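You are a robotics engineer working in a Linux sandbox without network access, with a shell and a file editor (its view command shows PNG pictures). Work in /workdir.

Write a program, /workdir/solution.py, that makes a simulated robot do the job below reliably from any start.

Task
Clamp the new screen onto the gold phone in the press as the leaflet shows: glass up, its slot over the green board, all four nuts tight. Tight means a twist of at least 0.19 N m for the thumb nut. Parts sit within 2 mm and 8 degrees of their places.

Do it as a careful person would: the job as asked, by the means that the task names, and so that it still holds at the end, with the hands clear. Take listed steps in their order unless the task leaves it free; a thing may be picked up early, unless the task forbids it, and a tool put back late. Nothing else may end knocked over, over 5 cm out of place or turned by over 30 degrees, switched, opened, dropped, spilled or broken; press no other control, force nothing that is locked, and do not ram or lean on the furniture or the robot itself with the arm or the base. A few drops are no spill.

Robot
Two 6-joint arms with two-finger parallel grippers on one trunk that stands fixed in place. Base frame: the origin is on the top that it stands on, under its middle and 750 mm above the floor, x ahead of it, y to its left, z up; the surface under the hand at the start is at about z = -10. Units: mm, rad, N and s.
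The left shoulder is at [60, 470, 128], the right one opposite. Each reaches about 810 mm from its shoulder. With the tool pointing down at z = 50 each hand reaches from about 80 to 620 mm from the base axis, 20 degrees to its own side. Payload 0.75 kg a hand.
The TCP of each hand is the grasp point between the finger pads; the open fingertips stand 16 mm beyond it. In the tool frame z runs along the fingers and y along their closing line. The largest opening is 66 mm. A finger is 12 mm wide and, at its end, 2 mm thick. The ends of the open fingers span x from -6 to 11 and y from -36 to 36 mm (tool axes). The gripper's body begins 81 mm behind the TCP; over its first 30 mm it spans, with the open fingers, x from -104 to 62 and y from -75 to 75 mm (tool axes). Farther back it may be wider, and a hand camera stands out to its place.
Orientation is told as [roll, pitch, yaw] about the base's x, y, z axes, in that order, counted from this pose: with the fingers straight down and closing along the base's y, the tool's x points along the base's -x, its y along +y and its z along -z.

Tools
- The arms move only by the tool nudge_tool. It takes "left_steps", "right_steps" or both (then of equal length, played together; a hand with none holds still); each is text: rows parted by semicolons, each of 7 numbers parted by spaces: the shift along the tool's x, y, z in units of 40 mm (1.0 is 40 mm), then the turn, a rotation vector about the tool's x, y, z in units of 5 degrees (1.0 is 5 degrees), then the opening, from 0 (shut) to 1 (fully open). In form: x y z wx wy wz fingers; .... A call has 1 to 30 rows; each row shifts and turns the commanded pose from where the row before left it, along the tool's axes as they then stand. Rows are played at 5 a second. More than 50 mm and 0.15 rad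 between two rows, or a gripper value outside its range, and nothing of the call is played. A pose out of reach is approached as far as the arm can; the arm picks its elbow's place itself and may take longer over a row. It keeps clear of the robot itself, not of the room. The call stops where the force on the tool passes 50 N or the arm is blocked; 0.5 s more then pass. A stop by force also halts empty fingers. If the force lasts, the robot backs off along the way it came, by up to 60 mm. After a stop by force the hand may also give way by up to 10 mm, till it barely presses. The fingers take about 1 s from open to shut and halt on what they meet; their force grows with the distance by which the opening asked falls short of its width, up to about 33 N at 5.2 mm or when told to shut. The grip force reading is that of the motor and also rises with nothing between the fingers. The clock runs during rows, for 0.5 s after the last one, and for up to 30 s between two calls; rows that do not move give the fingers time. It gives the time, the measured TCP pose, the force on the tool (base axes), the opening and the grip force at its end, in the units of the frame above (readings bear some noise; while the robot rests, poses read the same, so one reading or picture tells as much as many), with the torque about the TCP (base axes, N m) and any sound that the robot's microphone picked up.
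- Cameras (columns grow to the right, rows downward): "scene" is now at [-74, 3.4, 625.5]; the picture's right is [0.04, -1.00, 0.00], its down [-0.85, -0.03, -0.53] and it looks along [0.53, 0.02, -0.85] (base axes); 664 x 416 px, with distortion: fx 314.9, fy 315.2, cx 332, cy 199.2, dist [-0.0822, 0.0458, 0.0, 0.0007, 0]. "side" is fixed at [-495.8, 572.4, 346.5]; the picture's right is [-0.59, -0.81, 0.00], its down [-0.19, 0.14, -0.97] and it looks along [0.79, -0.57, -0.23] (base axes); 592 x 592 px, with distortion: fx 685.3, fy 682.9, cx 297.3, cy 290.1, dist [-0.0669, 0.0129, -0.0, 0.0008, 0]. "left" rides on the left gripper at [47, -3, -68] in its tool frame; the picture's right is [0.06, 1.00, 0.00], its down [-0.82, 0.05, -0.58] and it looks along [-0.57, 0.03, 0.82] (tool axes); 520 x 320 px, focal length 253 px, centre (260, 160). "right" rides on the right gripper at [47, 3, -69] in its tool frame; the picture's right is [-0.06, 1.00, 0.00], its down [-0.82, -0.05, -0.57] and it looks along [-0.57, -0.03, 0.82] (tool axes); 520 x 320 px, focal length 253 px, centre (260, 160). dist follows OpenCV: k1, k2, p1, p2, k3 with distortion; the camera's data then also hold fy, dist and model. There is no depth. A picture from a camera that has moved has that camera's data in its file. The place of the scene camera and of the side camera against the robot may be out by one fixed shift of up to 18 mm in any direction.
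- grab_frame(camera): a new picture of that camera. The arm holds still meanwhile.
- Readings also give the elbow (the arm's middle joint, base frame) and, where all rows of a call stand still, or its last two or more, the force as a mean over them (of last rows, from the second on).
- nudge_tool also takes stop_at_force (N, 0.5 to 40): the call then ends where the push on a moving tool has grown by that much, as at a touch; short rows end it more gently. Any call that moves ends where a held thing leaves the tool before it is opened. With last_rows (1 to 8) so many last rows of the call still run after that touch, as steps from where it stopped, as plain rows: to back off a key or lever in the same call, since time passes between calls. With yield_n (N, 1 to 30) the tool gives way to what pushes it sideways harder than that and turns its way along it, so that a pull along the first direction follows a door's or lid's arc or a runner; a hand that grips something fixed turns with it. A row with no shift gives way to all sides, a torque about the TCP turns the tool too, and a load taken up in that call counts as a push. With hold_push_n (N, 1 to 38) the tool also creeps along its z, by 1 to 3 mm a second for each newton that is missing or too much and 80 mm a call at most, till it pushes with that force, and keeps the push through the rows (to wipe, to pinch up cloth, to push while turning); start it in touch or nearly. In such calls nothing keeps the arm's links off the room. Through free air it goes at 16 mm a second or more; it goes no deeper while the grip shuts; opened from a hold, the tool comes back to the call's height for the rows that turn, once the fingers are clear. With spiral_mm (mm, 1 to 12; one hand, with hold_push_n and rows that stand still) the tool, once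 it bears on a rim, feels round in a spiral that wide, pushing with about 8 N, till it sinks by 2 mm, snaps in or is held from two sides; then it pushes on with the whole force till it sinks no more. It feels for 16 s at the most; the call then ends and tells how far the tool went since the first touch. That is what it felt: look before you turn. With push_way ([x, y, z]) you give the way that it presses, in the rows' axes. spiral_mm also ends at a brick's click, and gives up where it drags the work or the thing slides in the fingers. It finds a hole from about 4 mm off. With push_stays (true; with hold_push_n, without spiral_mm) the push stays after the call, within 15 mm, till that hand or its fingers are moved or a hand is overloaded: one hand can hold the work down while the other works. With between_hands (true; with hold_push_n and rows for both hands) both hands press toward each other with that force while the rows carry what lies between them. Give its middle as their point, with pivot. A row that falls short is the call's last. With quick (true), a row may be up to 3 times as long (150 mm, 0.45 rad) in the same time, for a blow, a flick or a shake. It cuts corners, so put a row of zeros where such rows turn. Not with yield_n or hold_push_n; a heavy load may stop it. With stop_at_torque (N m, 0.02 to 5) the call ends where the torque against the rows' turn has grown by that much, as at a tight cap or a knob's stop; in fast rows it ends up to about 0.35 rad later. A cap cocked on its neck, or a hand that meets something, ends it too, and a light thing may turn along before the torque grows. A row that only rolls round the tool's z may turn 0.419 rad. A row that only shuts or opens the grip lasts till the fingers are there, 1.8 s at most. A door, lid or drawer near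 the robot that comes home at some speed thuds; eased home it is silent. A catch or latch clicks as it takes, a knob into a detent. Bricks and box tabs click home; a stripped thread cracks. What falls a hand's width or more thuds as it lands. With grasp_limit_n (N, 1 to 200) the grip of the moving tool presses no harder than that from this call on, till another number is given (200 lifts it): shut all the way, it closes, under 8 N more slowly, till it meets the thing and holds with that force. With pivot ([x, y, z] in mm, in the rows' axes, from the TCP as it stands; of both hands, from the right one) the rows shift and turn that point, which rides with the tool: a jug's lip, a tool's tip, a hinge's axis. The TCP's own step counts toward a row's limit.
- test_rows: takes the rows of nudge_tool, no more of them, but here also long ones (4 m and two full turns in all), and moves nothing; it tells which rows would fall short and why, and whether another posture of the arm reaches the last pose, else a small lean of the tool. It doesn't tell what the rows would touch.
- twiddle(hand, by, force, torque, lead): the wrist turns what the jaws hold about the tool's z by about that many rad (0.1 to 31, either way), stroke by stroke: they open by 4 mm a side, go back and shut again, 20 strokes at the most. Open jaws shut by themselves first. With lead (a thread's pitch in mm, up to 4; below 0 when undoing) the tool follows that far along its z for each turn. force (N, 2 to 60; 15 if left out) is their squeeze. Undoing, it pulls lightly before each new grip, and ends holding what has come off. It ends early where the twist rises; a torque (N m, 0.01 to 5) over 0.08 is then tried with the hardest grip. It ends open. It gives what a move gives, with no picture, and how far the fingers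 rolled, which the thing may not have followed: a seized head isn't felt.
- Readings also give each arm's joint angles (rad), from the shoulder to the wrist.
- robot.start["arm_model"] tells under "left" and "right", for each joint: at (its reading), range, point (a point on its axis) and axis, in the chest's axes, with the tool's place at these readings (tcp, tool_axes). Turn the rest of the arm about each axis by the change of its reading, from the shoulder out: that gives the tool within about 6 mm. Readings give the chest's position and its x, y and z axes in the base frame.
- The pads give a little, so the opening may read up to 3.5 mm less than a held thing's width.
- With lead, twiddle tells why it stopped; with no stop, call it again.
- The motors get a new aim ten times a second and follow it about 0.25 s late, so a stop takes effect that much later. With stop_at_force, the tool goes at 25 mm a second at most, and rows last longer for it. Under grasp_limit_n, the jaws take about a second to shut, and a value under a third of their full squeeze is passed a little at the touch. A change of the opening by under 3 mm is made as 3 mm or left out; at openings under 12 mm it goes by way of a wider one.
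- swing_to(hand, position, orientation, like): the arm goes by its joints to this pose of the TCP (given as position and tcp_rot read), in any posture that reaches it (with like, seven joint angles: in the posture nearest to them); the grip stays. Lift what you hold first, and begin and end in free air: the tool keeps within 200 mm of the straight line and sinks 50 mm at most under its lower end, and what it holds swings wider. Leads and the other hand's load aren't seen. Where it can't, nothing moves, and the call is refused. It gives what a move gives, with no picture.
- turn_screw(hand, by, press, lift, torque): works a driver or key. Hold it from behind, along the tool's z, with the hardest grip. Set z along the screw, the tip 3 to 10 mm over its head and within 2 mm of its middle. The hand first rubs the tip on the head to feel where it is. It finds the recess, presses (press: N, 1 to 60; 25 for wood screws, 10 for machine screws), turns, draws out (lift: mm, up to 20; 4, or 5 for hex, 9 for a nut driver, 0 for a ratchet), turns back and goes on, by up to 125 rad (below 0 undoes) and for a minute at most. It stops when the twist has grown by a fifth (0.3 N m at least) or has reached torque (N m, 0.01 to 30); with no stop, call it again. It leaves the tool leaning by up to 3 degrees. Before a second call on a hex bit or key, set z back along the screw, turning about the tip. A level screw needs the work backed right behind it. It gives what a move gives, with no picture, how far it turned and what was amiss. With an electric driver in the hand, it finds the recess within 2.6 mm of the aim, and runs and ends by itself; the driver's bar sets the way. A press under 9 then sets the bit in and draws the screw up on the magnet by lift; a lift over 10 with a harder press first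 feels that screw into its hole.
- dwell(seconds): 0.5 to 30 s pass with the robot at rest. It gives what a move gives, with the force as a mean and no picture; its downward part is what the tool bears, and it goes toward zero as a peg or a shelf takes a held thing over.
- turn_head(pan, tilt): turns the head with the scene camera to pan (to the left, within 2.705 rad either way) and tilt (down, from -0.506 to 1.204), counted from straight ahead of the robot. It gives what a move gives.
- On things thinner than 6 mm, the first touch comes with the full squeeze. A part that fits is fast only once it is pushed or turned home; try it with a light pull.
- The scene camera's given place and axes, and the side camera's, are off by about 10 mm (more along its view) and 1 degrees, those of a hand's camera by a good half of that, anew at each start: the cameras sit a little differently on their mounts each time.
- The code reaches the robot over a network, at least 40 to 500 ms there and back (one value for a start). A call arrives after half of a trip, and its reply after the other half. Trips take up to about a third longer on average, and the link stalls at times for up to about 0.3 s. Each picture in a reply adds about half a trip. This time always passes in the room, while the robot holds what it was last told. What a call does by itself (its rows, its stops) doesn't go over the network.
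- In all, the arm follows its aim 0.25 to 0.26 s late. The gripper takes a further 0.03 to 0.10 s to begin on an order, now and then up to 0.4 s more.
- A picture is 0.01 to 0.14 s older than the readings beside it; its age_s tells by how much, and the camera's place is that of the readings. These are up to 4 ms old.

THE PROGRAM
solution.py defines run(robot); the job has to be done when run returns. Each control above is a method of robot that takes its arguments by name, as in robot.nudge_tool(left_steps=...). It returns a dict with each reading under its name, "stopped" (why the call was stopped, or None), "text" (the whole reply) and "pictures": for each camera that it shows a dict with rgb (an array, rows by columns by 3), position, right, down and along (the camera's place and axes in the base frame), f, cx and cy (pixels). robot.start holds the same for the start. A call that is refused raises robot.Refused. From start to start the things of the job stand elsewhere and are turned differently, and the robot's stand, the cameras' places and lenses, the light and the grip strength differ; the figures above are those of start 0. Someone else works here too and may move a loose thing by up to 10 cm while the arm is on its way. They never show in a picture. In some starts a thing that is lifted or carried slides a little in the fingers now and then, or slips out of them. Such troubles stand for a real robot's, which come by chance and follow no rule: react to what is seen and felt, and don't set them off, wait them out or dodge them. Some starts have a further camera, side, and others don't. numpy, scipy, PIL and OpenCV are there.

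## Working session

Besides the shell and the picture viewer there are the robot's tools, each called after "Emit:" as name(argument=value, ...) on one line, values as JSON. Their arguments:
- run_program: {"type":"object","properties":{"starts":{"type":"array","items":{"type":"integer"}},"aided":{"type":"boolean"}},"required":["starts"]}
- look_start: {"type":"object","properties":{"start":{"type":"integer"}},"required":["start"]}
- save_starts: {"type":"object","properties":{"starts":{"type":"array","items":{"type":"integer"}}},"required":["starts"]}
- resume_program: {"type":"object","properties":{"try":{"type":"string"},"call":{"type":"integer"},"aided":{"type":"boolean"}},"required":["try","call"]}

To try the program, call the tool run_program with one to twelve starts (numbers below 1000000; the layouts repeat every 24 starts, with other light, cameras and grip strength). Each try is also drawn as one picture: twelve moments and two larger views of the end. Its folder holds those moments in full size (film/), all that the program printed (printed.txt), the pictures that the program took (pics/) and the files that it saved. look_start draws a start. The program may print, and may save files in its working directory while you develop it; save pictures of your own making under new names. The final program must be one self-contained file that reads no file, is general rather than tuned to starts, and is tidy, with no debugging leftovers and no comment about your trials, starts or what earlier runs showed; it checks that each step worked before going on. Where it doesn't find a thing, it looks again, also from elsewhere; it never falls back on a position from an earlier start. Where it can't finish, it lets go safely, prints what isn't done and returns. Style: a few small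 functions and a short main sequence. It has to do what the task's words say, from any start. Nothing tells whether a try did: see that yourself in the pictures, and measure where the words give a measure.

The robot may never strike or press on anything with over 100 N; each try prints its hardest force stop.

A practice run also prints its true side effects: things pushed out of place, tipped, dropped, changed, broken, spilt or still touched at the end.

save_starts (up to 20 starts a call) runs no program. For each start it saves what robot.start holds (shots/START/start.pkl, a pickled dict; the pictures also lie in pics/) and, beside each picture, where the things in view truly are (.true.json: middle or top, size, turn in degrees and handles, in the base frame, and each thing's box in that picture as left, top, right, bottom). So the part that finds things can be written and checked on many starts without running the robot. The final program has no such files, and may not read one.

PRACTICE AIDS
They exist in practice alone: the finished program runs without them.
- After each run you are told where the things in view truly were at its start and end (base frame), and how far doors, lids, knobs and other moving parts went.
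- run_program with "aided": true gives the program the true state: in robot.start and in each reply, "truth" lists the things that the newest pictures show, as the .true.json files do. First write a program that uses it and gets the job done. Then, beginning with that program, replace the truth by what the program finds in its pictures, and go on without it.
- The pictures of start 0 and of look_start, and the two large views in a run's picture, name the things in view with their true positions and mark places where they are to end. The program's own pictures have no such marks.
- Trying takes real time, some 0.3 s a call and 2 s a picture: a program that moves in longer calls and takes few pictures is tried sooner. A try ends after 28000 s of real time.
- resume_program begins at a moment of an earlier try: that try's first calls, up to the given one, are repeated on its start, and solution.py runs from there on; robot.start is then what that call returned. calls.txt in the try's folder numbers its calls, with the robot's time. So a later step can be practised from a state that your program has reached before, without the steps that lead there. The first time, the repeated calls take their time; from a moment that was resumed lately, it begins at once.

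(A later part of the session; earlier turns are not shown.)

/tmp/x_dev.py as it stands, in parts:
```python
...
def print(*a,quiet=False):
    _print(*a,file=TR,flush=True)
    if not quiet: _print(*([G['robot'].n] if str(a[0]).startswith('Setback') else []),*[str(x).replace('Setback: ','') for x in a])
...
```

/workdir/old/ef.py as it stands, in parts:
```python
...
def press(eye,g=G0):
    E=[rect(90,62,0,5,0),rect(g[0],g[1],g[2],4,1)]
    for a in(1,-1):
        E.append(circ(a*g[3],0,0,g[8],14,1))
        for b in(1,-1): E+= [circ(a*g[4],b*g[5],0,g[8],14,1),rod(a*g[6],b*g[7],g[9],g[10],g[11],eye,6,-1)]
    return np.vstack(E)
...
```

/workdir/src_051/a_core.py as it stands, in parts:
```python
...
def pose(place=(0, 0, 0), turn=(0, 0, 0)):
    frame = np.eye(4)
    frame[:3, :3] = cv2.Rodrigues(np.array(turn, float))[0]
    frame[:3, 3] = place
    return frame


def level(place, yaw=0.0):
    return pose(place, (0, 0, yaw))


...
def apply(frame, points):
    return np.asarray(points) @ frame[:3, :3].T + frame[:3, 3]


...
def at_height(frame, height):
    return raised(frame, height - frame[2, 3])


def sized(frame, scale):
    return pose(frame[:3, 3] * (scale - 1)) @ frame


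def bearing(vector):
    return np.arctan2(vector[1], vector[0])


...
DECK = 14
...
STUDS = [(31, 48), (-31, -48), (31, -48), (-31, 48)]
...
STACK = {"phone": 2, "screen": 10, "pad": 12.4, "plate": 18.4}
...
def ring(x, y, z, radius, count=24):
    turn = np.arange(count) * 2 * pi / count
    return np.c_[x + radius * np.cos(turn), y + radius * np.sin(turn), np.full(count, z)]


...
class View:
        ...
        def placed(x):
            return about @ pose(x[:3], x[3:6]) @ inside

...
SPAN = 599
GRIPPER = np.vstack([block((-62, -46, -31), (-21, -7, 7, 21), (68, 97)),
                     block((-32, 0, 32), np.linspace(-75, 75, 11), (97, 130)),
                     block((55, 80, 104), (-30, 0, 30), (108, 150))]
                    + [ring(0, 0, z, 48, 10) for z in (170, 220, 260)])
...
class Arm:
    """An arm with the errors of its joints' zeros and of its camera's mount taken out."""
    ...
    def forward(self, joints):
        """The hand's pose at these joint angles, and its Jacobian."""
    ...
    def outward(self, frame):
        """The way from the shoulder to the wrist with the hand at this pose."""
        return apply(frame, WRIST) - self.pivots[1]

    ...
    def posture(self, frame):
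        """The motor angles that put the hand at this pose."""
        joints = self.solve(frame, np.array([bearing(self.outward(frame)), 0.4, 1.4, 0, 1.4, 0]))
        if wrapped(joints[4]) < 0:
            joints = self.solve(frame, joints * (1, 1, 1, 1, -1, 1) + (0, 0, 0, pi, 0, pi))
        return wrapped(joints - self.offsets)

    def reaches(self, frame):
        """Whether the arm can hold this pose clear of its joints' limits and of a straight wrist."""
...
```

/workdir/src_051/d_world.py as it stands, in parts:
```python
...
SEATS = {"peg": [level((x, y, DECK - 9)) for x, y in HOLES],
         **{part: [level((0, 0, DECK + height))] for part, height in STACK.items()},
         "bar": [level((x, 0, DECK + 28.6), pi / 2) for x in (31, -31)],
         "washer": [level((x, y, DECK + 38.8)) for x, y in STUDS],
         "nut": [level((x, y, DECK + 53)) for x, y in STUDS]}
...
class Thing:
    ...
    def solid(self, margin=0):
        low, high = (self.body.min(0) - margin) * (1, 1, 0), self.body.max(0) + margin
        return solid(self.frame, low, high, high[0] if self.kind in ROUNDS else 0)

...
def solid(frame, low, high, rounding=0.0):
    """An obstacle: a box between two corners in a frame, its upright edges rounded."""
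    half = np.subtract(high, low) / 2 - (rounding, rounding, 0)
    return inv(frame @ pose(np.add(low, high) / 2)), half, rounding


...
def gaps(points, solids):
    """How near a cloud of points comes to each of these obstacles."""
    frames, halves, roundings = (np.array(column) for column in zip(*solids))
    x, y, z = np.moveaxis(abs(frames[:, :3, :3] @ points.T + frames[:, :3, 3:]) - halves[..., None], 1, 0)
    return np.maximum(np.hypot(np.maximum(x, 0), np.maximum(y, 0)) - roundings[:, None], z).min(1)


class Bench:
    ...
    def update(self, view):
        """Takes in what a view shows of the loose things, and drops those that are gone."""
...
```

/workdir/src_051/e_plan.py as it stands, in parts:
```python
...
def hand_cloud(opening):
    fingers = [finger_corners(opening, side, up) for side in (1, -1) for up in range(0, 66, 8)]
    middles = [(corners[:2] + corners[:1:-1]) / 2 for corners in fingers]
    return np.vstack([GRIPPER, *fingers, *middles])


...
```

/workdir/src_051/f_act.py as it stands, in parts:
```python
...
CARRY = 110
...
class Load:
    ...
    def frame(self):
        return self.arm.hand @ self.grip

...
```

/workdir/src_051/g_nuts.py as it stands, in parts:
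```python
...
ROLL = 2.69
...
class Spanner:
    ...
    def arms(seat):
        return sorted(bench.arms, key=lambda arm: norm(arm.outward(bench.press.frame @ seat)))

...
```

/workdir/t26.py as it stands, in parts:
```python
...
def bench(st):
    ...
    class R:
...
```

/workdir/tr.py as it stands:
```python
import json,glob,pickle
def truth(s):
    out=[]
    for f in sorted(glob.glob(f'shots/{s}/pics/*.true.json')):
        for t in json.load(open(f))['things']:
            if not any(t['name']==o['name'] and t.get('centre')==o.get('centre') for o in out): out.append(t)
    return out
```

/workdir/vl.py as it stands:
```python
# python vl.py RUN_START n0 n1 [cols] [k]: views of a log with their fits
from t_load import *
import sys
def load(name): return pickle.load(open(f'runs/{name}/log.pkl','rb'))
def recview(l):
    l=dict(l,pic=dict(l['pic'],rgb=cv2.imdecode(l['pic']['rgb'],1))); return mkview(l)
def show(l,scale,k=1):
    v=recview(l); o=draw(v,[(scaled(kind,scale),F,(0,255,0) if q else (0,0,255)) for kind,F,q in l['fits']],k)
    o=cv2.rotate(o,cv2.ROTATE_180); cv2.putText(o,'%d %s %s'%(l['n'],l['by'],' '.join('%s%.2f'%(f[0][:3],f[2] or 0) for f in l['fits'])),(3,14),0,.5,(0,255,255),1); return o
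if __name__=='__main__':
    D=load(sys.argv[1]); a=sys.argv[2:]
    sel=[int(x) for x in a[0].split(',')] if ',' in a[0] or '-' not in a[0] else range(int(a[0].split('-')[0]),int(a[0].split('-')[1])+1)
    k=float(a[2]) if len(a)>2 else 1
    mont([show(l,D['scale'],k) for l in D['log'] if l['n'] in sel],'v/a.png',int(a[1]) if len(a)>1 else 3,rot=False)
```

```bash
cd /workdir && cat > t85.py <<'E'
# offline: which constraint binds for holds
from t26 import *
import collections
def why(b,arm,nut,P,tilts=(0.25,0.4,0.55,0.7,0.85,1),nd=16,ny=8):
    solids = b.solids() + [thing.solid() for thing in b.placed() if thing.kind in STACK]; cloud=hand_cloud(0)
    for p in P:
        C=collections.Counter(); best=-99; bq=None
        for tilt,axis,yaw in product(tilts,ring(0,0,0,1,nd),np.arange(ny)*2*pi/ny):
            h=pose(apply(b.press.frame,np.array(p)*b.scale),tilt*axis)@level((0,0,0),yaw); pts=apply(h,cloud)
            if pts[:len(GRIPPER),2].min()<b.table+20: continue
            if norm(arm.outward(h))>SPAN: continue
            if gaps(pts,solids).min()<1: C['solid']+=1; continue
            d=norm(pts[:,:2]-nut[:2,3],axis=1); z=pts[:,2]-nut[2,3]
            m=min((d[(z>lo)&(z<hi)]-r).min(initial=99) for r,lo,hi in [(50,0,50),(88,50,85),(128,85,165),(80,165,300)])
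            if m<-25: continue
            if not arm.reaches(h): C['joint']+=1; continue
            if not arm.reaches(at_height(h,b.table+CARRY)): C['over']+=1; continue
            q=arm.posture(h)
            if abs(q[0])>1.5: C['waist']+=1; continue
            C['ok' if m>0 else 'm10' if m>-10 else 'm25']+=1
            if m>best: best,bq=m,(tilt,q.round(1))
        print('  ',p[:2],'lever %.0f'%(norm(apply(b.press.frame,np.array(p)*b.scale)[:2]-nut[:2,3])/b.scale),dict(C),'%.0f'%best,bq)
if __name__=='__main__':
  for st,k,sh in ((14,3,(0,-14,0)),(14,1,(0,-14,0)),(1,0,(0,-10,0)),(1,3,(0,-10,0))):
    b=bench(st); b.seen=[]; b.fitted=[(p,sized(s,b.scale)) for p in SEATS for s in SEATS[p]]; b.press.frame=pose(sh)@b.press.frame
    nut=b.press.frame@sized(SEATS['nut'][k],b.scale); print(st,STUDS[k],b.scale)
    why(b,b.arms[1],nut,[(x,y,24) for x in (-80,80) for y in (-52,-24,24,52)]+[(0,-52,24),(0,52,24)]+[(x,y,DECK+38) for x in(-52,52) for y in (-20,20)])
E
time python t85.py
```

```text
14 (-31, 48) 0.9555555555555556
   (-80, -52) lever 111 {'solid': 66, 'm25': 13, 'm10': 11, 'joint': 29, 'ok': 7, 'over': 9, 'waist': 2} 17 (0.7, array([ 1.4,  0.5,  1.7, -0.9,  0.5, -1. ]))
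   (-80, -24) lever 87 {'solid': 80, 'm25': 13, 'joint': 8, 'm10': 6, 'ok': 1, 'waist': 2, 'over': 3} 11 (0.85, array([ 1.4,  0.5,  1.8, -1.4,  0.5, -0.6]))
   (-80, 24) lever 55 {'solid': 61, 'm25': 1, 'joint': 1} -19 (0.85, array([1. , 0.5, 1.8, 1.4, 0.4, 2.2]))
   (-80, 52) lever 49 {'solid': 45, 'joint': 1} -99 None
   (80, -52) lever 149 {'solid': 46} -99 None
   (80, -24) lever 132 {'solid': 46} -99 None
   (80, 24) lever 114 {'solid': 42} -99 None
   (80, 52) lever 111 {'solid': 26} -99 None
   (0, -52) lever 105 {'solid': 193} -99 None
   (0, 52) lever 31 {'solid': 138} -99 None
   (-52, -20) lever 71 {'solid': 111, 'm25': 2} -24 (1, array([ 1.4,  0.5,  1.7, -1.6,  0.5, -0.4]))
   (-52, 20) lever 35 {'solid': 91} -99 None
   (52, -20) lever 107 {'solid': 129} -99 None
   (52, 20) lever 88 {'solid': 111} -99 None
14 (-31, -48) 0.9555555555555556
   (-80, -52) lever 49 {'solid': 66, 'm25': 1} -24 (0.85, array([ 1.5,  0.5,  1.8, -1.3,  0.5, -2.1]))
   (-80, -24) lever 55 {'solid': 80, 'joint': 1} -99 None
   (-80, 24) lever 87 {'solid': 61, 'm25': 14, 'over': 7, 'm10': 8, 'joint': 4, 'ok': 4} 10 (0.85, array([1. , 0.5, 1.8, 1.4, 0.4, 0.6]))
   (-80, 52) lever 111 {'solid': 45, 'over': 9, 'm10': 9, 'm25': 19, 'ok': 19, 'joint': 8} 32 (0.85, array([0.8, 0.9, 1.1, 0.9, 1.3, 0.5]))
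   (80, -52) lever 111 {'solid': 46} -99 None
   (80, -24) lever 114 {'solid': 46} -99 None
   (80, 24) lever 132 {'solid': 42} -99 None
   (80, 52) lever 149 {'solid': 26} -99 None
   (0, -52) lever 31 {'solid': 193} -99 None
   (0, 52) lever 105 {'solid': 138} -99 None
   (-52, -20) lever 35 {'solid': 111} -99 None
   (-52, 20) lever 71 {'solid': 91, 'm25': 2} -21 (1, array([ 0.9,  0.9,  1. ,  1. ,  1.3, -0.3]))
   (52, -20) lever 88 {'solid': 129} -99 None
   (52, 20) lever 107 {'solid': 111} -99 None
1 (31, 48) 1.05
   (-80, -52) lever 149 {} -99 None
   (-80, -24) lever 132 {'solid': 26, 'joint': 1} -99 None
   (-80, 24) lever 114 {'solid': 61, 'waist': 6, 'over': 1, 'joint': 2} -99 None
   (-80, 52) lever 111 {'solid': 77, 'waist': 4, 'over': 6, 'joint': 1, 'm25': 2} -15 (0.7, array([ 1.4,  0.7,  1.3,  0.2,  0.5, -2.6]))
   (80, -52) lever 111 {} -99 None
   (80, -24) lever 87 {'solid': 6} -99 None
   (80, 24) lever 55 {'solid': 41} -99 None
   (80, 52) lever 49 {'solid': 41} -99 None
   (0, -52) lever 105 {} -99 None
   (0, 52) lever 31 {'solid': 110} -99 None
   (-52, -20) lever 107 {'solid': 56, 'over': 1} -99 None
   (-52, 20) lever 88 {'solid': 112} -99 None
   (52, -20) lever 71 {'solid': 40} -99 None
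   (52, 20) lever 35 {'solid': 87} -99 None
1 (-31, 48) 1.05
   (-80, -52) lever 111 {} -99 None
   (-80, -24) lever 87 {'solid': 26} -99 None
   (-80, 24) lever 55 {'solid': 61} -99 None
   (-80, 52) lever 49 {'solid': 77} -99 None
   (80, -52) lever 149 {} -99 None
   (80, -24) lever 132 {'solid': 6} -99 None
   (80, 24) lever 114 {'solid': 41, 'over': 4, 'joint': 1} -99 None
   (80, 52) lever 111 {'m25': 8, 'solid': 41, 'm10': 4, 'ok': 5, 'joint': 2, 'over': 2} 15 (0.85, array([1. , 1. , 0.9, 0.9, 0.9, 0.6]))
   (0, -52) lever 105 {} -99 None
   (0, 52) lever 31 {'solid': 110} -99 None
   (-52, -20) lever 71 {'solid': 56} -99 None
   (-52, 20) lever 35 {'solid': 112} -99 None
   (52, -20) lever 107 {'solid': 40} -99 None
   (52, 20) lever 88 {'solid': 87} -99 None
real	0m5.045s
user	0m5.162s
sys	0m0.044s
```

```bash
cd /workdir && cat > t86.py <<'E'
# offline: holds vs press displacement
from t26 import *
P=[(x,y,27) for x in (-80,80) for y in (-52,-24,24,52)]+[(0,-52,27),(0,52,27)]
def count(b,arm,nut,tilts=(0.4,0.55,0.7,0.85,1),nd=16,ny=8):
    solids = b.solids() + [thing.solid() for thing in b.placed() if thing.kind in STACK]; cloud=hand_cloud(0); M=[]
    for p,tilt,axis,yaw in product(P,tilts,ring(0,0,0,1,nd),np.arange(ny)*2*pi/ny):
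            h=pose(apply(b.press.frame,np.array(p)*b.scale),tilt*axis)@level((0,0,0),yaw); w=arm.outward(h)
            if norm(w)>SPAN: continue
            pts=apply(h,cloud)
            if pts[:len(GRIPPER),2].min()<b.table+23: continue
            d=norm(pts[:,:2]-nut[:2,3],axis=1); z=pts[:,2]-nut[2,3]
            m=min((d[(z>lo)&(z<hi)]-r).min(initial=99) for r,lo,hi in [(50,0,50),(88,50,85),(128,85,165),(80,165,300)])
            if m<-10 or gaps(pts,solids).min()<1: continue
            if norm(np.linspace(0,w[:2],60)+arm.pivots[1,:2],axis=1).min()<80: continue
            if arm.reaches(h) and arm.reaches(at_height(h,b.table+CARRY)): M.append(m)
    return '%3d/%3d'%(sum(m>0 for m in M),len(M))
if __name__=='__main__':
  for st in (1,14,3,2):
    b=bench(st); b.seen=[]; b.fitted=[(p,sized(s,b.scale)) for p in SEATS for s in SEATS[p]]; F=b.press.frame
    for sh,yaw in [((0,0),0),((0,-12),0),((35,0),0),((0,35),0),((25,25),0),((0,0),-.2),((0,0),-.4),((0,0),.2)]:
        b.press.frame=pose((*sh,0))@F@level((0,0,0),yaw); o=[]
        for s in SEATS['nut']:
            nut=b.press.frame@sized(s,b.scale); o.append(' '.join(a.name[0]+count(b,a,nut) for a,t in zip(b.arms,b.arms[::-1]) if t.reaches(level(nut[:3,3],bearing(t.outward(nut))))))
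        print(st,sh,yaw,' | '.join(o))
E
time python t86.py
```

```text
1 (0, 0) 0 l  0/  0 |  | l 55/ 69 | l  4/  9
1 (0, -12) 0 l  0/  0 |  | l 48/ 62 | l  3/  8
1 (35, 0) 0 l  1/  5 | l 57/ 69 | l 69/ 87 | l  2/  6
1 (0, 35) 0 l  0/  0 | l 71/ 85 | l 53/ 69 | l 10/ 17
1 (25, 25) 0 l  0/  5 | l 62/ 75 | l 75/ 92 | l  4/  9
1 (0, 0) -0.2 l  1/  2 |  | l 57/ 73 | l  1/  1
1 (0, 0) -0.4 l  2/  9 | l 40/ 51 | l 83/100 | l  0/  0
1 (0, 0) 0.2 l  0/  0 |  | l 56/ 70 | l 13/ 23
14 (0, 0) 0 l112/191 | l 17/ 33 | l134/199 | l  5/ 23
14 (0, -12) 0 l107/189 | l 17/ 32 | l130/194 | l  6/ 23
14 (35, 0) 0 l155/235 | l 17/ 32 | l139/206 | l 20/ 46
14 (0, 35) 0 l110/181 | r182/260 l 21/ 42 | l145/210 | r154/247 l  7/ 22
14 (25, 25) 0 l150/231 | r177/254 l 19/ 35 | l145/215 | l 21/ 46
14 (0, 0) -0.2 l139/234 | l 11/ 28 | l127/190 | l 15/ 35
14 (0, 0) -0.4 l163/242 | r160/243 l  8/ 23 | l118/183 | l 19/ 35
14 (0, 0) 0.2 l103/172 | l 26/ 48 | l146/217 | l  6/ 16
3 (0, 0) 0 r 36/ 71 | r 14/ 29 l202/275 | r  0/  1 l 98/156 | r107/147
3 (0, -12) 0 r 39/ 77 | r 17/ 38 l195/261 | r  0/  1 l 92/146 | r121/163
3 (35, 0) 0 r 73/125 | r  9/ 17 l189/253 | r 11/ 17 l126/197 | r 98/141
3 (0, 35) 0 r 32/ 69 | r  9/ 16 l213/294 | r  0/  1 l125/188 | r 86/116
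3 (25, 25) 0 r 53/100 | r  9/ 17 l207/280 | r  2/  6 l124/186 | r 89/125
3 (0, 0) -0.2 r 30/ 62 | r 36/ 61 l172/248 | r  0/  0 l119/175 | r139/182
3 (0, 0) -0.4 r 28/ 51 | r 53/ 99 l148/202 | r  0/  1 l136/188 | r157/202
3 (0, 0) 0.2 r 57/ 83 | r  4/ 14 l208/284 | r  0/  2 l 82/119 | r 82/109
2 (0, 0) 0 r 17/ 41 l129/204 | r 27/ 51 l  1/  7 | r104/158 l 60/116 | r  0/  0 l 26/ 49
2 (0, -12) 0 r 18/ 43 l127/198 | r 27/ 51 l  1/  5 | r109/165 l 56/107 | r  0/  0 l 24/ 44
2 (35, 0) 0 r  7/ 28 l137/207 | r 32/ 57 l  3/ 12 | r 95/140 l 44/ 95 | r  0/  0 l 41/ 71
2 (0, 35) 0 r  7/ 27 l144/227 | r 19/ 41 | r 85/122 | r  0/  0 l 50/ 79
2 (25, 25) 0 r  7/ 25 l146/224 | r 26/ 49 | r 90/132 l 67/130 | r  0/  0 l 53/ 85
2 (0, 0) -0.2 r 27/ 66 l132/212 | r 12/ 33 l  7/ 16 | r109/166 l 45/ 76 | r  0/  0 l 55/ 86
2 (0, 0) -0.4 r 62/ 99 l115/191 | r  8/ 25 l 15/ 22 | r118/169 l 25/ 53 | r  0/  0 l 76/103
2 (0, 0) 0.2 r  3/ 21 l139/201 | r 43/ 60 l  1/  5 | r 84/130 l 95/148 | r  1/  1 l 12/ 28
real	2m59.418s
user	2m59.450s
sys	0m0.053s
```

```bash
cd /workdir && cat > t87.py <<'E'
# offline: holds with partial sweep
from t26 import *
from scipy.spatial.distance import cdist
from itertools import groupby
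P=[(x,y,27) for x in (-80,80) for y in (-52,-24,24,52)]+[(0,-52,27),(0,52,27)]
def count(b,arm,nut,tilts=(0.4,0.55,0.7,0.85,1),nd=16,ny=8):
    solids = b.solids() + [thing.solid() for thing in b.placed() if thing.kind in STACK]; cloud=hand_cloud(0); M=[]; t=[a for a in b.arms if a is not arm][0]
    for p,tilt,axis,yaw in product(P,tilts,ring(0,0,0,1,nd),np.arange(ny)*2*pi/ny):
            h=pose(apply(b.press.frame,np.array(p)*b.scale),tilt*axis)@level((0,0,0),yaw); w=arm.outward(h)
            if norm(w)>SPAN: continue
            pts=apply(h,cloud)
            if pts[:len(GRIPPER),2].min()<b.table+23: continue
            d=norm(pts[:,:2]-nut[:2,3],axis=1); z=pts[:,2]-nut[2,3]
            m=min((d[(z>lo)&(z<hi)]-r).min(initial=99) for r,lo,hi in [(50,0,50),(80,50,85),(97,85,165),(70,165,300)])
            if m<0 or gaps(pts,solids).min()<1: continue
            mast=norm(np.linspace(0,w[:2],60)+arm.pivots[1,:2],axis=1).min()
            if mast<80: continue
            try: q=arm.posture(h); q2=arm.posture(at_height(h,b.table+CARRY))
            except Trouble: continue
            if q[4]<.25 or abs(q[3])>2 or abs(q[5])>2.98: continue
            free=[cdist(apply(level(nut[:3,3]-(0,0,8),bearing(t.outward(nut))+r),GRIPPER),pts-(0,0,13)).min()>28 for r in np.linspace(-ROLL,ROLL,55)]
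            M.append((max([len(list(g)) for f,g in groupby(free) if f]+[0])/10,p[:2],tilt,round(m),round(mast),q[3:].round(2).tolist(),q2[3:5].round(2).tolist(),bool(arm.reaches(h)),bool(arm.reaches(at_height(h,b.table+CARRY)))))
    print(len(M),sum(m[-1] and m[-2] for m in M))
    for m in sorted(M,key=lambda m:(-m[-1],-m[0]))[:9]: print('    ',m)
b=bench(1); b.seen=[]; b.fitted=[(p,sized(s,b.scale)) for p in SEATS for s in SEATS[p]]
for k in (0,3): count(b,b.arms[1],b.press.frame@sized(SEATS['nut'][k],b.scale))
E
time python t87.py; grep -h "HOLD" runs/042_start25/trace.txt | head; cat runs/042_start25/printed.txt | tail -12; python - <<'E'
from tr import truth
import glob
for st in (1,25,49,73):
    try: print(st,[(t['centre'],t['yaw'],t['size']) for t in truth(st) if t['name']=='press base'])
    except Exception as e: print(e)
E
```

```text
0 0
17 15
     (5.5, (80, 24), 0.85, 20, 289, [0.82, 0.97, 0.7], [0.72, 1.13], True, True)
     (5.5, (80, 52), 0.7, 21, 285, [0.65, 1.0, 1.58], [0.58, 1.18], True, True)
     (5.5, (80, 52), 0.85, 35, 297, [0.9, 0.89, 0.56], [0.79, 1.03], True, True)
     (5.5, (80, 52), 0.85, 22, 297, [0.89, 0.89, -0.22], [0.79, 1.03], True, True)
     (5.5, (80, 52), 0.85, 11, 263, [0.86, 0.46, 1.23], [0.63, 0.6], True, True)
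     (3.4, (80, 52), 0.85, 22, 297, [0.89, 0.89, -1.01], [0.79, 1.03], True, True)
     (3.2, (80, 52), 0.7, 21, 285, [0.65, 1.0, 0.79], [0.58, 1.18], True, True)
     (2.1, (80, 24), 0.85, 8, 289, [0.81, 0.97, -0.86], [0.72, 1.13], True, True)
     (2.1, (80, 24), 0.85, 8, 289, [0.81, 0.97, -0.08], [0.72, 1.13], True, True)
      1589 HOLD left [ 290.1 -156.6   15.8] [0.4 0.7 0.5] 15.2 t 2332 2061.3
      1642 HOLD left [ 290.1 -156.6   15.8] [0.4 0.7 0.5] 15.2 t 2811 2153.6
      1715 HOLD left [ 290.1 -159.9   15.8] [0.4 0.7 0.5] 15.2 t 3333 2307.9
   !! note 1851 (row 1: the arm would meet the robot's body; short by 5.0 mm and 0.017 rad)
   !! note 1852  (row 2: the arm would meet the robot's body; short by 15.0 mm and 0.0 rad)
   !! note 1853 1 (row 1: the arm would meet the robot's body; short by 0.0 mm and 0.0 rad)
1853 the hand does not bear on the press.
   !! note 1863 row 25: the arm would meet the robot's body; short by 8.0 mm and 0.052 rad)
   !! note 1864 1 (row 1: the arm would meet the robot's body; short by 3.0 mm and 0.0 rad)
   !! note 1865  (row 2: the arm would meet the robot's body; short by 15.0 mm and 0.0 rad)
   !! note 1866 1 (row 1: the arm would meet the robot's body; short by 0.0 mm and 0.0 rad)
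1866 the hand does not bear on the press.
Stopping, since a step failed again and again.
Not done: the nuts are not all tight.
end: fitted 20 call 1869 t 3993 cpu 257 pa1.8 wa1.5 nu2.1
1 [([211.0, -217.0, 37.0], 5.0, [189.0, 130.0, 75.0])]
25 [([211.0, -217.0, 37.0], 5.0, [189.0, 130.0, 75.0])]
49 []
73 []
real	0m1.452s
user	0m1.413s
sys	0m0.105s
```

```bash
cd /workdir && cat > t88.py <<'E'
from t26 import *
b=bench(1); b.seen=[]; b.fitted=[(p,sized(s,b.scale)) for p in SEATS for s in SEATS[p]]; arm=b.arms[1]; nut=b.press.frame@sized(SEATS['nut'][0],b.scale)
solids = b.solids() + [thing.solid() for thing in b.placed() if thing.kind in STACK]; cloud=hand_cloud(0); R=[]
print(nut[:3,3],arm.limits)
for p,tilt,axis,yaw in product([(-80,52,27),(-80,24,27),(-31-25,54,27)],(.25,.4,.55,.7,.85,1),ring(0,0,0,1,24),np.arange(16)*pi/8):
    h=pose(apply(b.press.frame,np.array(p)*b.scale),tilt*axis)@level((0,0,0),yaw); w=arm.outward(h)
    if norm(w)>SPAN: continue
    pts=apply(h,cloud)
    if pts[:len(GRIPPER),2].min()<b.table+23: continue
    d=norm(pts[:,:2]-nut[:2,3],axis=1); z=pts[:,2]-nut[2,3]
    m=[(d[(z>lo)&(z<hi)]-r).min(initial=99) for r,lo,hi in [(50,0,50),(80,50,85),(97,85,165),(70,165,300)]]
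    mast=norm(np.linspace(0,w[:2],60)+arm.pivots[1,:2],axis=1).min()
    try: q=arm.posture(h)
    except Trouble: continue
    g=gaps(pts,solids)
    if mast>70: R.append((round(min(m)),np.round(m).tolist(),p[:2],tilt,round(g.min()),int(g.argmin()),round(mast),round(norm(w)),q[3:].round(2).tolist()))
for r in sorted(R,reverse=True)[:25]: print(r)
E
python t88.py
```

```text
[ 239.03 -163.95   70.35] [[-3.05  3.05]
 [-1.82  1.22]
 [ 0.03  3.11]
 [-3.05  3.05]
 [-1.83  2.2 ]
 [-3.05  3.05]]
(26, [29.0, 32.0, 26.0, 99.0], (-80, 52), 0.85, -3, 10, 80, 485, [-0.77, 0.24, -0.93])
(18, [19.0, 25.0, 18.0, 99.0], (-80, 24), 0.85, -1, 10, 81, 515, [-0.58, 0.3, -1.13])
(17, [31.0, 17.0, 47.0, 99.0], (-80, 52), 0.85, -22, 9, 80, 485, [-0.77, 0.24, -1.32])
(15, [29.0, 15.0, 37.0, 99.0], (-80, 52), 0.7, -11, 9, 85, 510, [-0.31, 0.45, -2.57])
(8, [45.0, 9.0, 8.0, 99.0], (-80, 52), 0.85, -5, 10, 80, 485, [2.98, 1.47, 1.86])
(8, [34.0, 9.0, 8.0, 99.0], (-80, 52), 0.85, -5, 10, 80, 485, [-0.77, 0.24, -0.54])
(7, [24.0, 7.0, 34.0, 99.0], (-80, 52), 0.7, -16, 9, 85, 510, [-0.31, 0.45, -1.78])
(6, [41.0, 6.0, 8.0, 99.0], (-80, 52), 0.85, -2, 10, 80, 485, [2.98, 1.47, 2.65])
(6, [41.0, 6.0, 8.0, 99.0], (-80, 52), 0.85, -2, 10, 80, 485, [-0.77, 0.24, 0.24])
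(5, [10.0, 8.0, 5.0, 99.0], (-56, 54), 0.85, -1, 9, 104, 483, [-0.67, 0.2, -1.06])
(4, [24.0, 4.0, 39.0, 99.0], (-80, 52), 0.7, -12, 9, 85, 510, [-0.31, 0.45, -2.18])
(4, [22.0, 4.0, 16.0, 99.0], (-80, 52), 0.7, 2, 10, 85, 510, [-0.31, 0.45, -1.39])
(4, [16.0, 4.0, 35.0, 99.0], (-80, 24), 0.85, 1, 10, 81, 515, [-0.58, 0.3, -1.52])
(1, [44.0, 1.0, 20.0, 99.0], (-80, 52), 0.85, -5, 10, 80, 485, [-0.76, 0.24, 0.63])
(1, [43.0, 1.0, 13.0, 99.0], (-80, 52), 0.85, -5, 10, 80, 485, [2.98, 1.47, 2.26])
(1, [43.0, 1.0, 13.0, 99.0], (-80, 52), 0.85, -5, 10, 80, 485, [-0.77, 0.24, -0.15])
(1, [15.0, 1.0, 30.0, 99.0], (-56, 54), 0.7, -6, 9, 76, 520, [-0.58, 0.59, -1.61])
(-1, [24.0, -1.0, 4.0, 59.0], (-80, 52), 0.4, 13, 1, 77, 576, [-0.21, 1.08, -2.33])
(-1, [14.0, -1.0, 39.0, 99.0], (-56, 54), 0.7, -4, 10, 76, 520, [-0.58, 0.59, -2.0])
(-1, [13.0, -1.0, 32.0, 99.0], (-80, 52), 0.85, -14, 9, 121, 484, [0.55, 0.19, -2.99])
(-1, [13.0, -1.0, 26.0, 99.0], (-56, 54), 0.85, -5, 9, 104, 483, [-0.67, 0.2, -1.45])
(-2, [13.0, -2.0, 15.0, 99.0], (-56, 54), 0.7, -2, 10, 76, 520, [-0.58, 0.59, -1.21])
(-3, [17.0, -3.0, 19.0, 72.0], (-80, 52), 0.55, 6, 9, 89, 539, [-0.16, 0.71, -1.93])
(-3, [16.0, -3.0, 23.0, 99.0], (-80, 52), 0.85, -10, 9, 121, 484, [0.55, 0.19, -2.59])
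(-3, [13.0, 6.0, -3.0, 99.0], (-80, 52), 0.85, 0, 9, 121, 484, [0.55, 0.19, -2.2])
```

```bash
cd /workdir; grep -h "TIGHT" runs/051_start67/trace.txt | sed 's/  */ /g' | awk '{printf "%s;", $0} END{print ""}' | cut -c1-2500; tail -8 runs/051_start67/printed.txt | cut -c1-400; grep -h "MISS\|CONFIRM p[al]" runs/051*/trace.txt | sed 's/  */ /g' | awk '{printf "%s;", $0} /CONFIRM/{print ""}'
```

```text
 2488 TIGHT False [-28.8 -44.7] 2.2 yaw 86.9; 2514 TIGHT False [-28.8 44.7] 2.8 yaw 86.8; 2549 TIGHT False [28.8 44.7] 2.7 yaw 86.9; 2580 TIGHT False [ 28.8 -44.7] 4.9 yaw 87.1; 2609 TIGHT False [28.8 44.7] 5.5 yaw 87.0; 2642 TIGHT False [-28.8 44.7] 5.4 yaw 86.9; 2684 TIGHT False [-28.8 -44.7] 7.6 yaw 86.9; 2710 TIGHT False [-28.8 44.7] 8.2 yaw 86.7; 2746 TIGHT False [28.8 44.7] 8.2 yaw 86.9; 2800 TIGHT False [ 28.8 -44.7] 10.3 yaw 87.1; 2853 TIGHT False [28.8 44.7] 12.6 yaw 88.3; 2890 TIGHT False [-28.8 44.7] 11.1 yaw 88.0; 2936 TIGHT False [-28.8 -44.7] 12.8 yaw 88.1; 2969 TIGHT False [-28.8 44.7] 13.7 yaw 88.0; 3023 TIGHT True [ 28.8 -44.7] 14.2 yaw 88.2; 3067 TIGHT True [28.8 44.7] 15.0 yaw 89.3; 3121 TIGHT False [-28.8 44.7] 16.3 yaw 89.0; 3173 TIGHT True [-28.8 -44.7] 14.6 yaw 89.0; 3220 TIGHT True [-28.8 44.7] 18.1 yaw 89.1; 3293 TIGHT True [-28.8 -44.7] 19.0 yaw 89.0; 3350 TIGHT True [ 28.8 -44.7] 16.0 yaw 89.0; 3391 TIGHT False [28.8 44.7] 17.5 yaw 89.0; 3424 TIGHT False [28.8 44.7] 20.1 yaw 88.9; 3468 TIGHT True [28.8 44.7] 22.4 yaw 88.9; 3514 TIGHT True [ 28.8 -44.7] 18.4 yaw 88.7; 3575 TIGHT False [-28.8 -44.7] 22.0 yaw 88.6; 3624 TIGHT True [-28.8 44.7] 20.7 yaw 88.6; 3671 TIGHT True [-28.8 -44.7] 24.0 yaw 88.6; 3732 TIGHT True [ 28.8 -44.7] 20.9 yaw 88.8; 3793 TIGHT True [-28.8 44.7] 23.2 yaw 88.6; 3846 TIGHT True [28.8 44.7] 24.6 yaw 88.5; 3906 TIGHT True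 [ 28.8 -44.7] 24.8 yaw 88.7; 3983 TIGHT True [-28.8 -44.7] 27.4 yaw 88.5; 4045 TIGHT False [-28.8 44.7] 26.5 yaw 88.5; 4093 TIGHT True [-28.8 44.7] 28.5 yaw 88.6; 4136 TIGHT True [28.8 44.7] 27.0 yaw 88.5; 4185 TIGHT True [ 28.8 -44.7] 26.4 yaw 88.7; 4243 TIGHT True [-28.8 -44.7] 29.5 yaw 88.4; 4300 TIGHT True [ 28.8 -44.7] 28.6 yaw 88.6; 4344 TIGHT True [28.8 44.7] 29.8 yaw 88.5; 4402 TIGHT True [-28.8 44.7] 30.7 yaw 88.5; 4451 TIGHT True [-28.8 -44.7] 31.9 yaw 88.3; 4507 TIGHT True [ 28.8 -44.7] 30.5 yaw 88.4; 4556 TIGHT False [28.8 44.7] 32.9 yaw 88.3; 4596 TIGHT False [28.8 44.7] 35.4 yaw 88.2; 4632 TIGHT False [28.8 44.7] 37.5 yaw 88.1; 4679 TIGHT True [28.8 44.7] 39.8 yaw 88.1; 4724 TIGHT True [ 28.8 -44.7] 33.0 yaw 88.0; 4783 TIGHT True [-28.8 -44.7] 34.2 yaw 88.0; 4843 TIGHT True [-28.8 44.7] 33.2 yaw 88.1; 4897 TIGHT True [-28.8 -44.7] 36.0 yaw 88.0; 4952 TIGHT True [ 28.8 -44.7] 34.9 yaw 87.9;
5023 a nut does not get tight.
5044 a nut does not get tight.
5065 a nut does not get tight.
5085 a nut does not get tight.
5106 a nut does not get tight.
Stopping, since a step failed again and again.
Not done: the nuts are not all tight.
end: fitted 20 call 5112 t 17858 cpu 373 pa1.6 pl2.3 ba2.2 nu1.4 nu1.4 T14:48 T15:18 T15:31 T18:28 T19:36 T16:22 T22:34 T18:31 T21:17 T24:30 T21:43 T23:15 T25:34 T25:40 T27:36 T28:40 T27:21 T26:24 T30:34 T29:33 T30:39 T31:17 T32:17 T31:38 T40:22 T33:36 T34:13 T33:31 T36:12 T35:22
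 757 MISS pad [ 0.1 1. -0.1]; 764 MISS pad [ 0.2 -1.2 0. ]; 773 MISS pad [-0.5 -1. -0.1]; 778 CONFIRM pad [ 0.4 -0.7 0.5];
 987 MISS plate [0.3 1.1 0.5]; 996 MISS plate [ 0. -0.2 0.8]; 1003 CONFIRM plate [-1.7 0.1 -0. ];
 654 MISS pad [-0.4 -0.9 -0.8]; 661 MISS pad [ 1.3 -0.5 -0.6]; 669 MISS pad [-0.6 1.4 -0.1]; 676 MISS pad [ 1. 0.9 -0.2]; 685 MISS pad [-1.1 1. -0.2]; 690 CONFIRM pad [-1.3 0.5 1.4];
 719 MISS plate [ 0.6 1.6 -0. ]; 728 MISS plate [0.5 0.1 0. ]; 733 CONFIRM plate [-1.1 -0.1 -0.2];
 1658 MISS pad [-1.6 -2.2 -0.2]; 1666 MISS pad [-0.3 -0.2 -0.2]; 1671 CONFIRM pad [-0.9 -1.3 0.8];
 1706 MISS plate [0.1 1.8 0.5]; 1713 MISS plate [-0.2 -2.2 0.6]; 1724 MISS plate [0.6 1.8 0.6]; 1733 MISS plate [-0.7 -1.2 0.6]; 1742 MISS plate [0.7 0.8 0.8]; 1749 CONFIRM plate [-2.2 0.8 -0. ];
 361 MISS pad [-0.2 0.3 -0. ]; 366 CONFIRM pad [-2.2 -0.1 0.5];
 480 MISS plate [0.8 0.3 0.9]; 485 CONFIRM plate [ 1.1 -0.7 -1.5];
 464 MISS pad [ 0.9 -0.2 -0.8]; 473 MISS pad [0.5 1.3 0.1]; 480 MISS pad [-0.3 0.1 -0.1]; 485 CONFIRM pad [-1.2 0.9 0.8];
 511 MISS plate [-0.7 -0.2 -0.6]; 516 CONFIRM plate [-1.1 -0.7 -0.1];
```

```bash
cd /workdir && ls runs/051_start69 runs/051_start69/film | head -40; head -20 t65.py; head -12 t64.py; head -12 tc.py
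```

```text
runs/051_start69:
calls.txt
film
film.png
log.pkl
pics
printed.txt
solution.py
trace.txt

runs/051_start69/film:
00_0s.png
01_55s.png
02_146s.png
03_246s.png
04_383s.png
05_592s.png
06_910s.png
07_1121s.png
08_1382s.png
09_1704s.png
10_2328s.png
11_2662s.png
# slab landing: predicted vs seen, in the HAND's yaw axes (x away from camera)
from vl import *
np.set_printoptions(suppress=True,precision=1,linewidth=200,sign=' ',floatmode='fixed')
rows={}
for r in sys.argv[1:]:
    D=load(r); s=D['scale']; L=D['log']; S=D['states'][-1]
    arms={}
    for d in S['arms']:
        a=Arm.__new__(Arm); vars(a).update(d); arms[a.name]=a
    for i,l in enumerate(L):
        if l['by']=='confirm' and L[i-1]['by']=='look' and l['fits'][-1][0] in STACK:
            part=l['fits'][-1][0]; p=L[i-1]; f=dict((k,F) for k,F,q in p['fits']); grip=inv(p['hand'])@f[part]; P=f['press']
            mv=[m for m in D['moves'] if p['n']<m['n']<l['n'] and m['by']=='lower'][-1]; a=arms[p['arm']]
            H=a.forward(mv['j']+a.offsets)[0]; sg=np.sign(H[:3,0]@P[:3,0])*np.array([1,1,0])+(0,0,1)
            seat=pose((0,0,(DECK+STACK[part])*s)); rel=lambda P,F:(inv(P@seat)@F)[:3,3]*sg
            out='%s %4d grip%s pred%s'%(r[2:3]+r[9:],l['n'],grip[[0,2],3],rel(P,H@grip))
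            pred=rel(P,H@grip); last=None
            for j in range(i,min(i+6,len(L))):
                v=L[j]
                if v['by'] not in('confirm','find_press'): break
from vl import *
import glob
for r in sys.argv[1:]:
  D=load(r); print(r)
  for n,k,a,o in D['calls']:
    if k=='nudge_tool' and a.get('push_stays'):
        h='left' if 'left_steps' in a else 'right'
        R=Rotation.from_euler('xyz',o[h+'_tcp_rot']).as_matrix()
        print(' ',n,h[0],'up',R[:,2].round(1),'x',R[:,0].round(1),'F',np.round(o[h+'_wrist_force']),'T',np.round(o[h+'_wrist_torque'],1))
# python tc.py RUN a b : readings of calls
from vl import *
D=load(sys.argv[1])
for n,k,a,o in D['calls']:
    if int(sys.argv[2])<=n<=int(sys.argv[3]) and k=='nudge_tool':
        h='left' if 'left_steps' in a else 'right'
        print(n,h[0],*o[h+'_position'],'|',*np.degrees(o[h+'_tcp_rot']).round(1),'|',*o[h+'_wrist_force'],'|',*o[h+'_wrist_torque'],'|',o[h+'_width'],o[h+'_grasp_force'],*[l for l in o['text'].split('\n') if 'heard' in l],*[v if 'steps' not in k else '%drows'%(v.count(';')+1) for k,v in a.items()])
```

```bash
cd /workdir && cat > t89.py <<'E'
from vl import *
import glob
R=[]
for r in ['051_start69','051_start71','051_start110','051_start51','051_start49','049_start26']:
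    D=load(r); C={n:o for n,k,a,o in D['calls']}; A={}
    for d in D['states'][-1]['arms']:
        a=Arm.__new__(Arm); vars(a).update(d); A[a.name]=a
    for m in D['moves']:
        if m['by']=='lower' and m['err'][2]>2:
            a=A[m['arm']]; R.append((norm(a.outward(a.forward(m['j'])[0])),m['err'][2],C[m['n']][m['arm']+'_wrist_force'][2]))
R=np.array(R)
for lo,hi in ((200,400),(400,470),(470,530),(530,600)):
    print(lo,hi,[ '%d-%d: %.1f (n%d)'%(a,b,np.mean(x[:,2]),len(x)) for a,b in((2,3),(3,4),(4,6),(6,9),(9,14),(14,30)) for x in [R[(R[:,0]>lo)&(R[:,0]<hi)&(R[:,1]>a)&(R[:,1]<b)]] if len(x)])
E
python t89.py; grep -n "HOLD\|note\|stopped" runs/051_start51/trace.txt | tail -22 | cut -c1-150
```

```text
200 400 ['2-3: 6.5 (n9)', '3-4: 8.7 (n5)', '14-30: 3.7 (n4)']
400 470 ['2-3: 4.8 (n19)', '3-4: 7.3 (n9)', '4-6: 9.8 (n8)', '6-9: 8.1 (n2)', '9-14: 16.5 (n1)']
470 530 ['2-3: 3.4 (n46)', '3-4: 4.5 (n26)', '4-6: 5.7 (n26)', '6-9: 9.8 (n17)', '9-14: 12.8 (n1)']
530 600 ['2-3: 3.1 (n36)', '3-4: 3.6 (n16)', '4-6: 4.7 (n33)', '6-9: 10.6 (n14)', '9-14: 11.4 (n2)']
1014:   !! note 1297 1 (row 1: the arm would meet the robot's body; short by 3.0 mm and 0.0 rad)
1016:   !! note 1298 row 2: the arm would meet the robot's body; short by 19.0 mm and 0.017 rad)
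1018:   !! note 1299 1 (row 1: the arm would meet the robot's body; short by 0.0 mm and 0.0 rad)
1021:   !! note 1300 2 (row 2: the arm would meet the robot's body; short by 0.0 mm and 0.0 rad)
1024:   !! note 1302 rm can: row 2 (row 2: the arm is stretched; short by 31.0 mm and 0.017 rad)
1038:   !! note 1314 1 (row 1: the arm would meet the robot's body; short by 0.0 mm and 0.0 rad)
1041:   !! note 1315 1 (row 1: the arm would meet the robot's body; short by 0.0 mm and 0.0 rad)
1054:   !! note 1328 3 (row 3: the arm would meet the robot's body; short by 3.0 mm and 0.0 rad)
1056:   !! note 1329 1 (row 1: the arm would meet the robot's body; short by 0.0 mm and 0.0 rad)
1059:   !! note 1330 2 (row 2: the arm would meet the robot's body; short by 0.0 mm and 0.0 rad)
1073:   !! note 1345 1 (row 1: the arm would meet the robot's body; short by 0.0 mm and 0.0 rad)
1074:      1345 HOLD right [154.  102.7   8.4] [-0.6  0.   0.8] 7.2 t 2211 1824.9
1075:   !! stopped 1346  row 3 (right hand): the arm was blocked (hand on something outside); the comman
1078:Setback: the left arm was stopped: stopped in row 3 (right hand): the arm was blocked (hand on something outside); the commanded pose is now the 
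1079:   !! stopped 1347  row 1 (right hand): the arm was blocked (hand on something outside); the comman
1096:   !! note 1365 1 (row 1: the arm would meet the robot's body; short by 0.0 mm and 0.0 rad)
1112:   !! note 1383 3 (row 3: the arm would meet the robot's body; short by 0.0 mm and 0.0 rad)
1113:      1383 HOLD right [154.  106.9   8.8] [-0.6 -0.   0.8] 14.9 t 2282 1914.0
1114:   !! stopped 1384  row 1 (right hand): the arm was blocked (hand on something outside); the comman
1117:Setback: the left arm was stopped: stopped in row 1 (right hand): the arm was blocked (hand on something outside); the commanded pose is now the 
1134:   !! note 1405 1 (row 1: the arm would meet the robot's body; short by 0.0 mm and 0.0 rad)
1139:   !! note 1406 1 (row 1: the arm would meet the robot's body; short by 0.0 mm and 0.0 rad)
```

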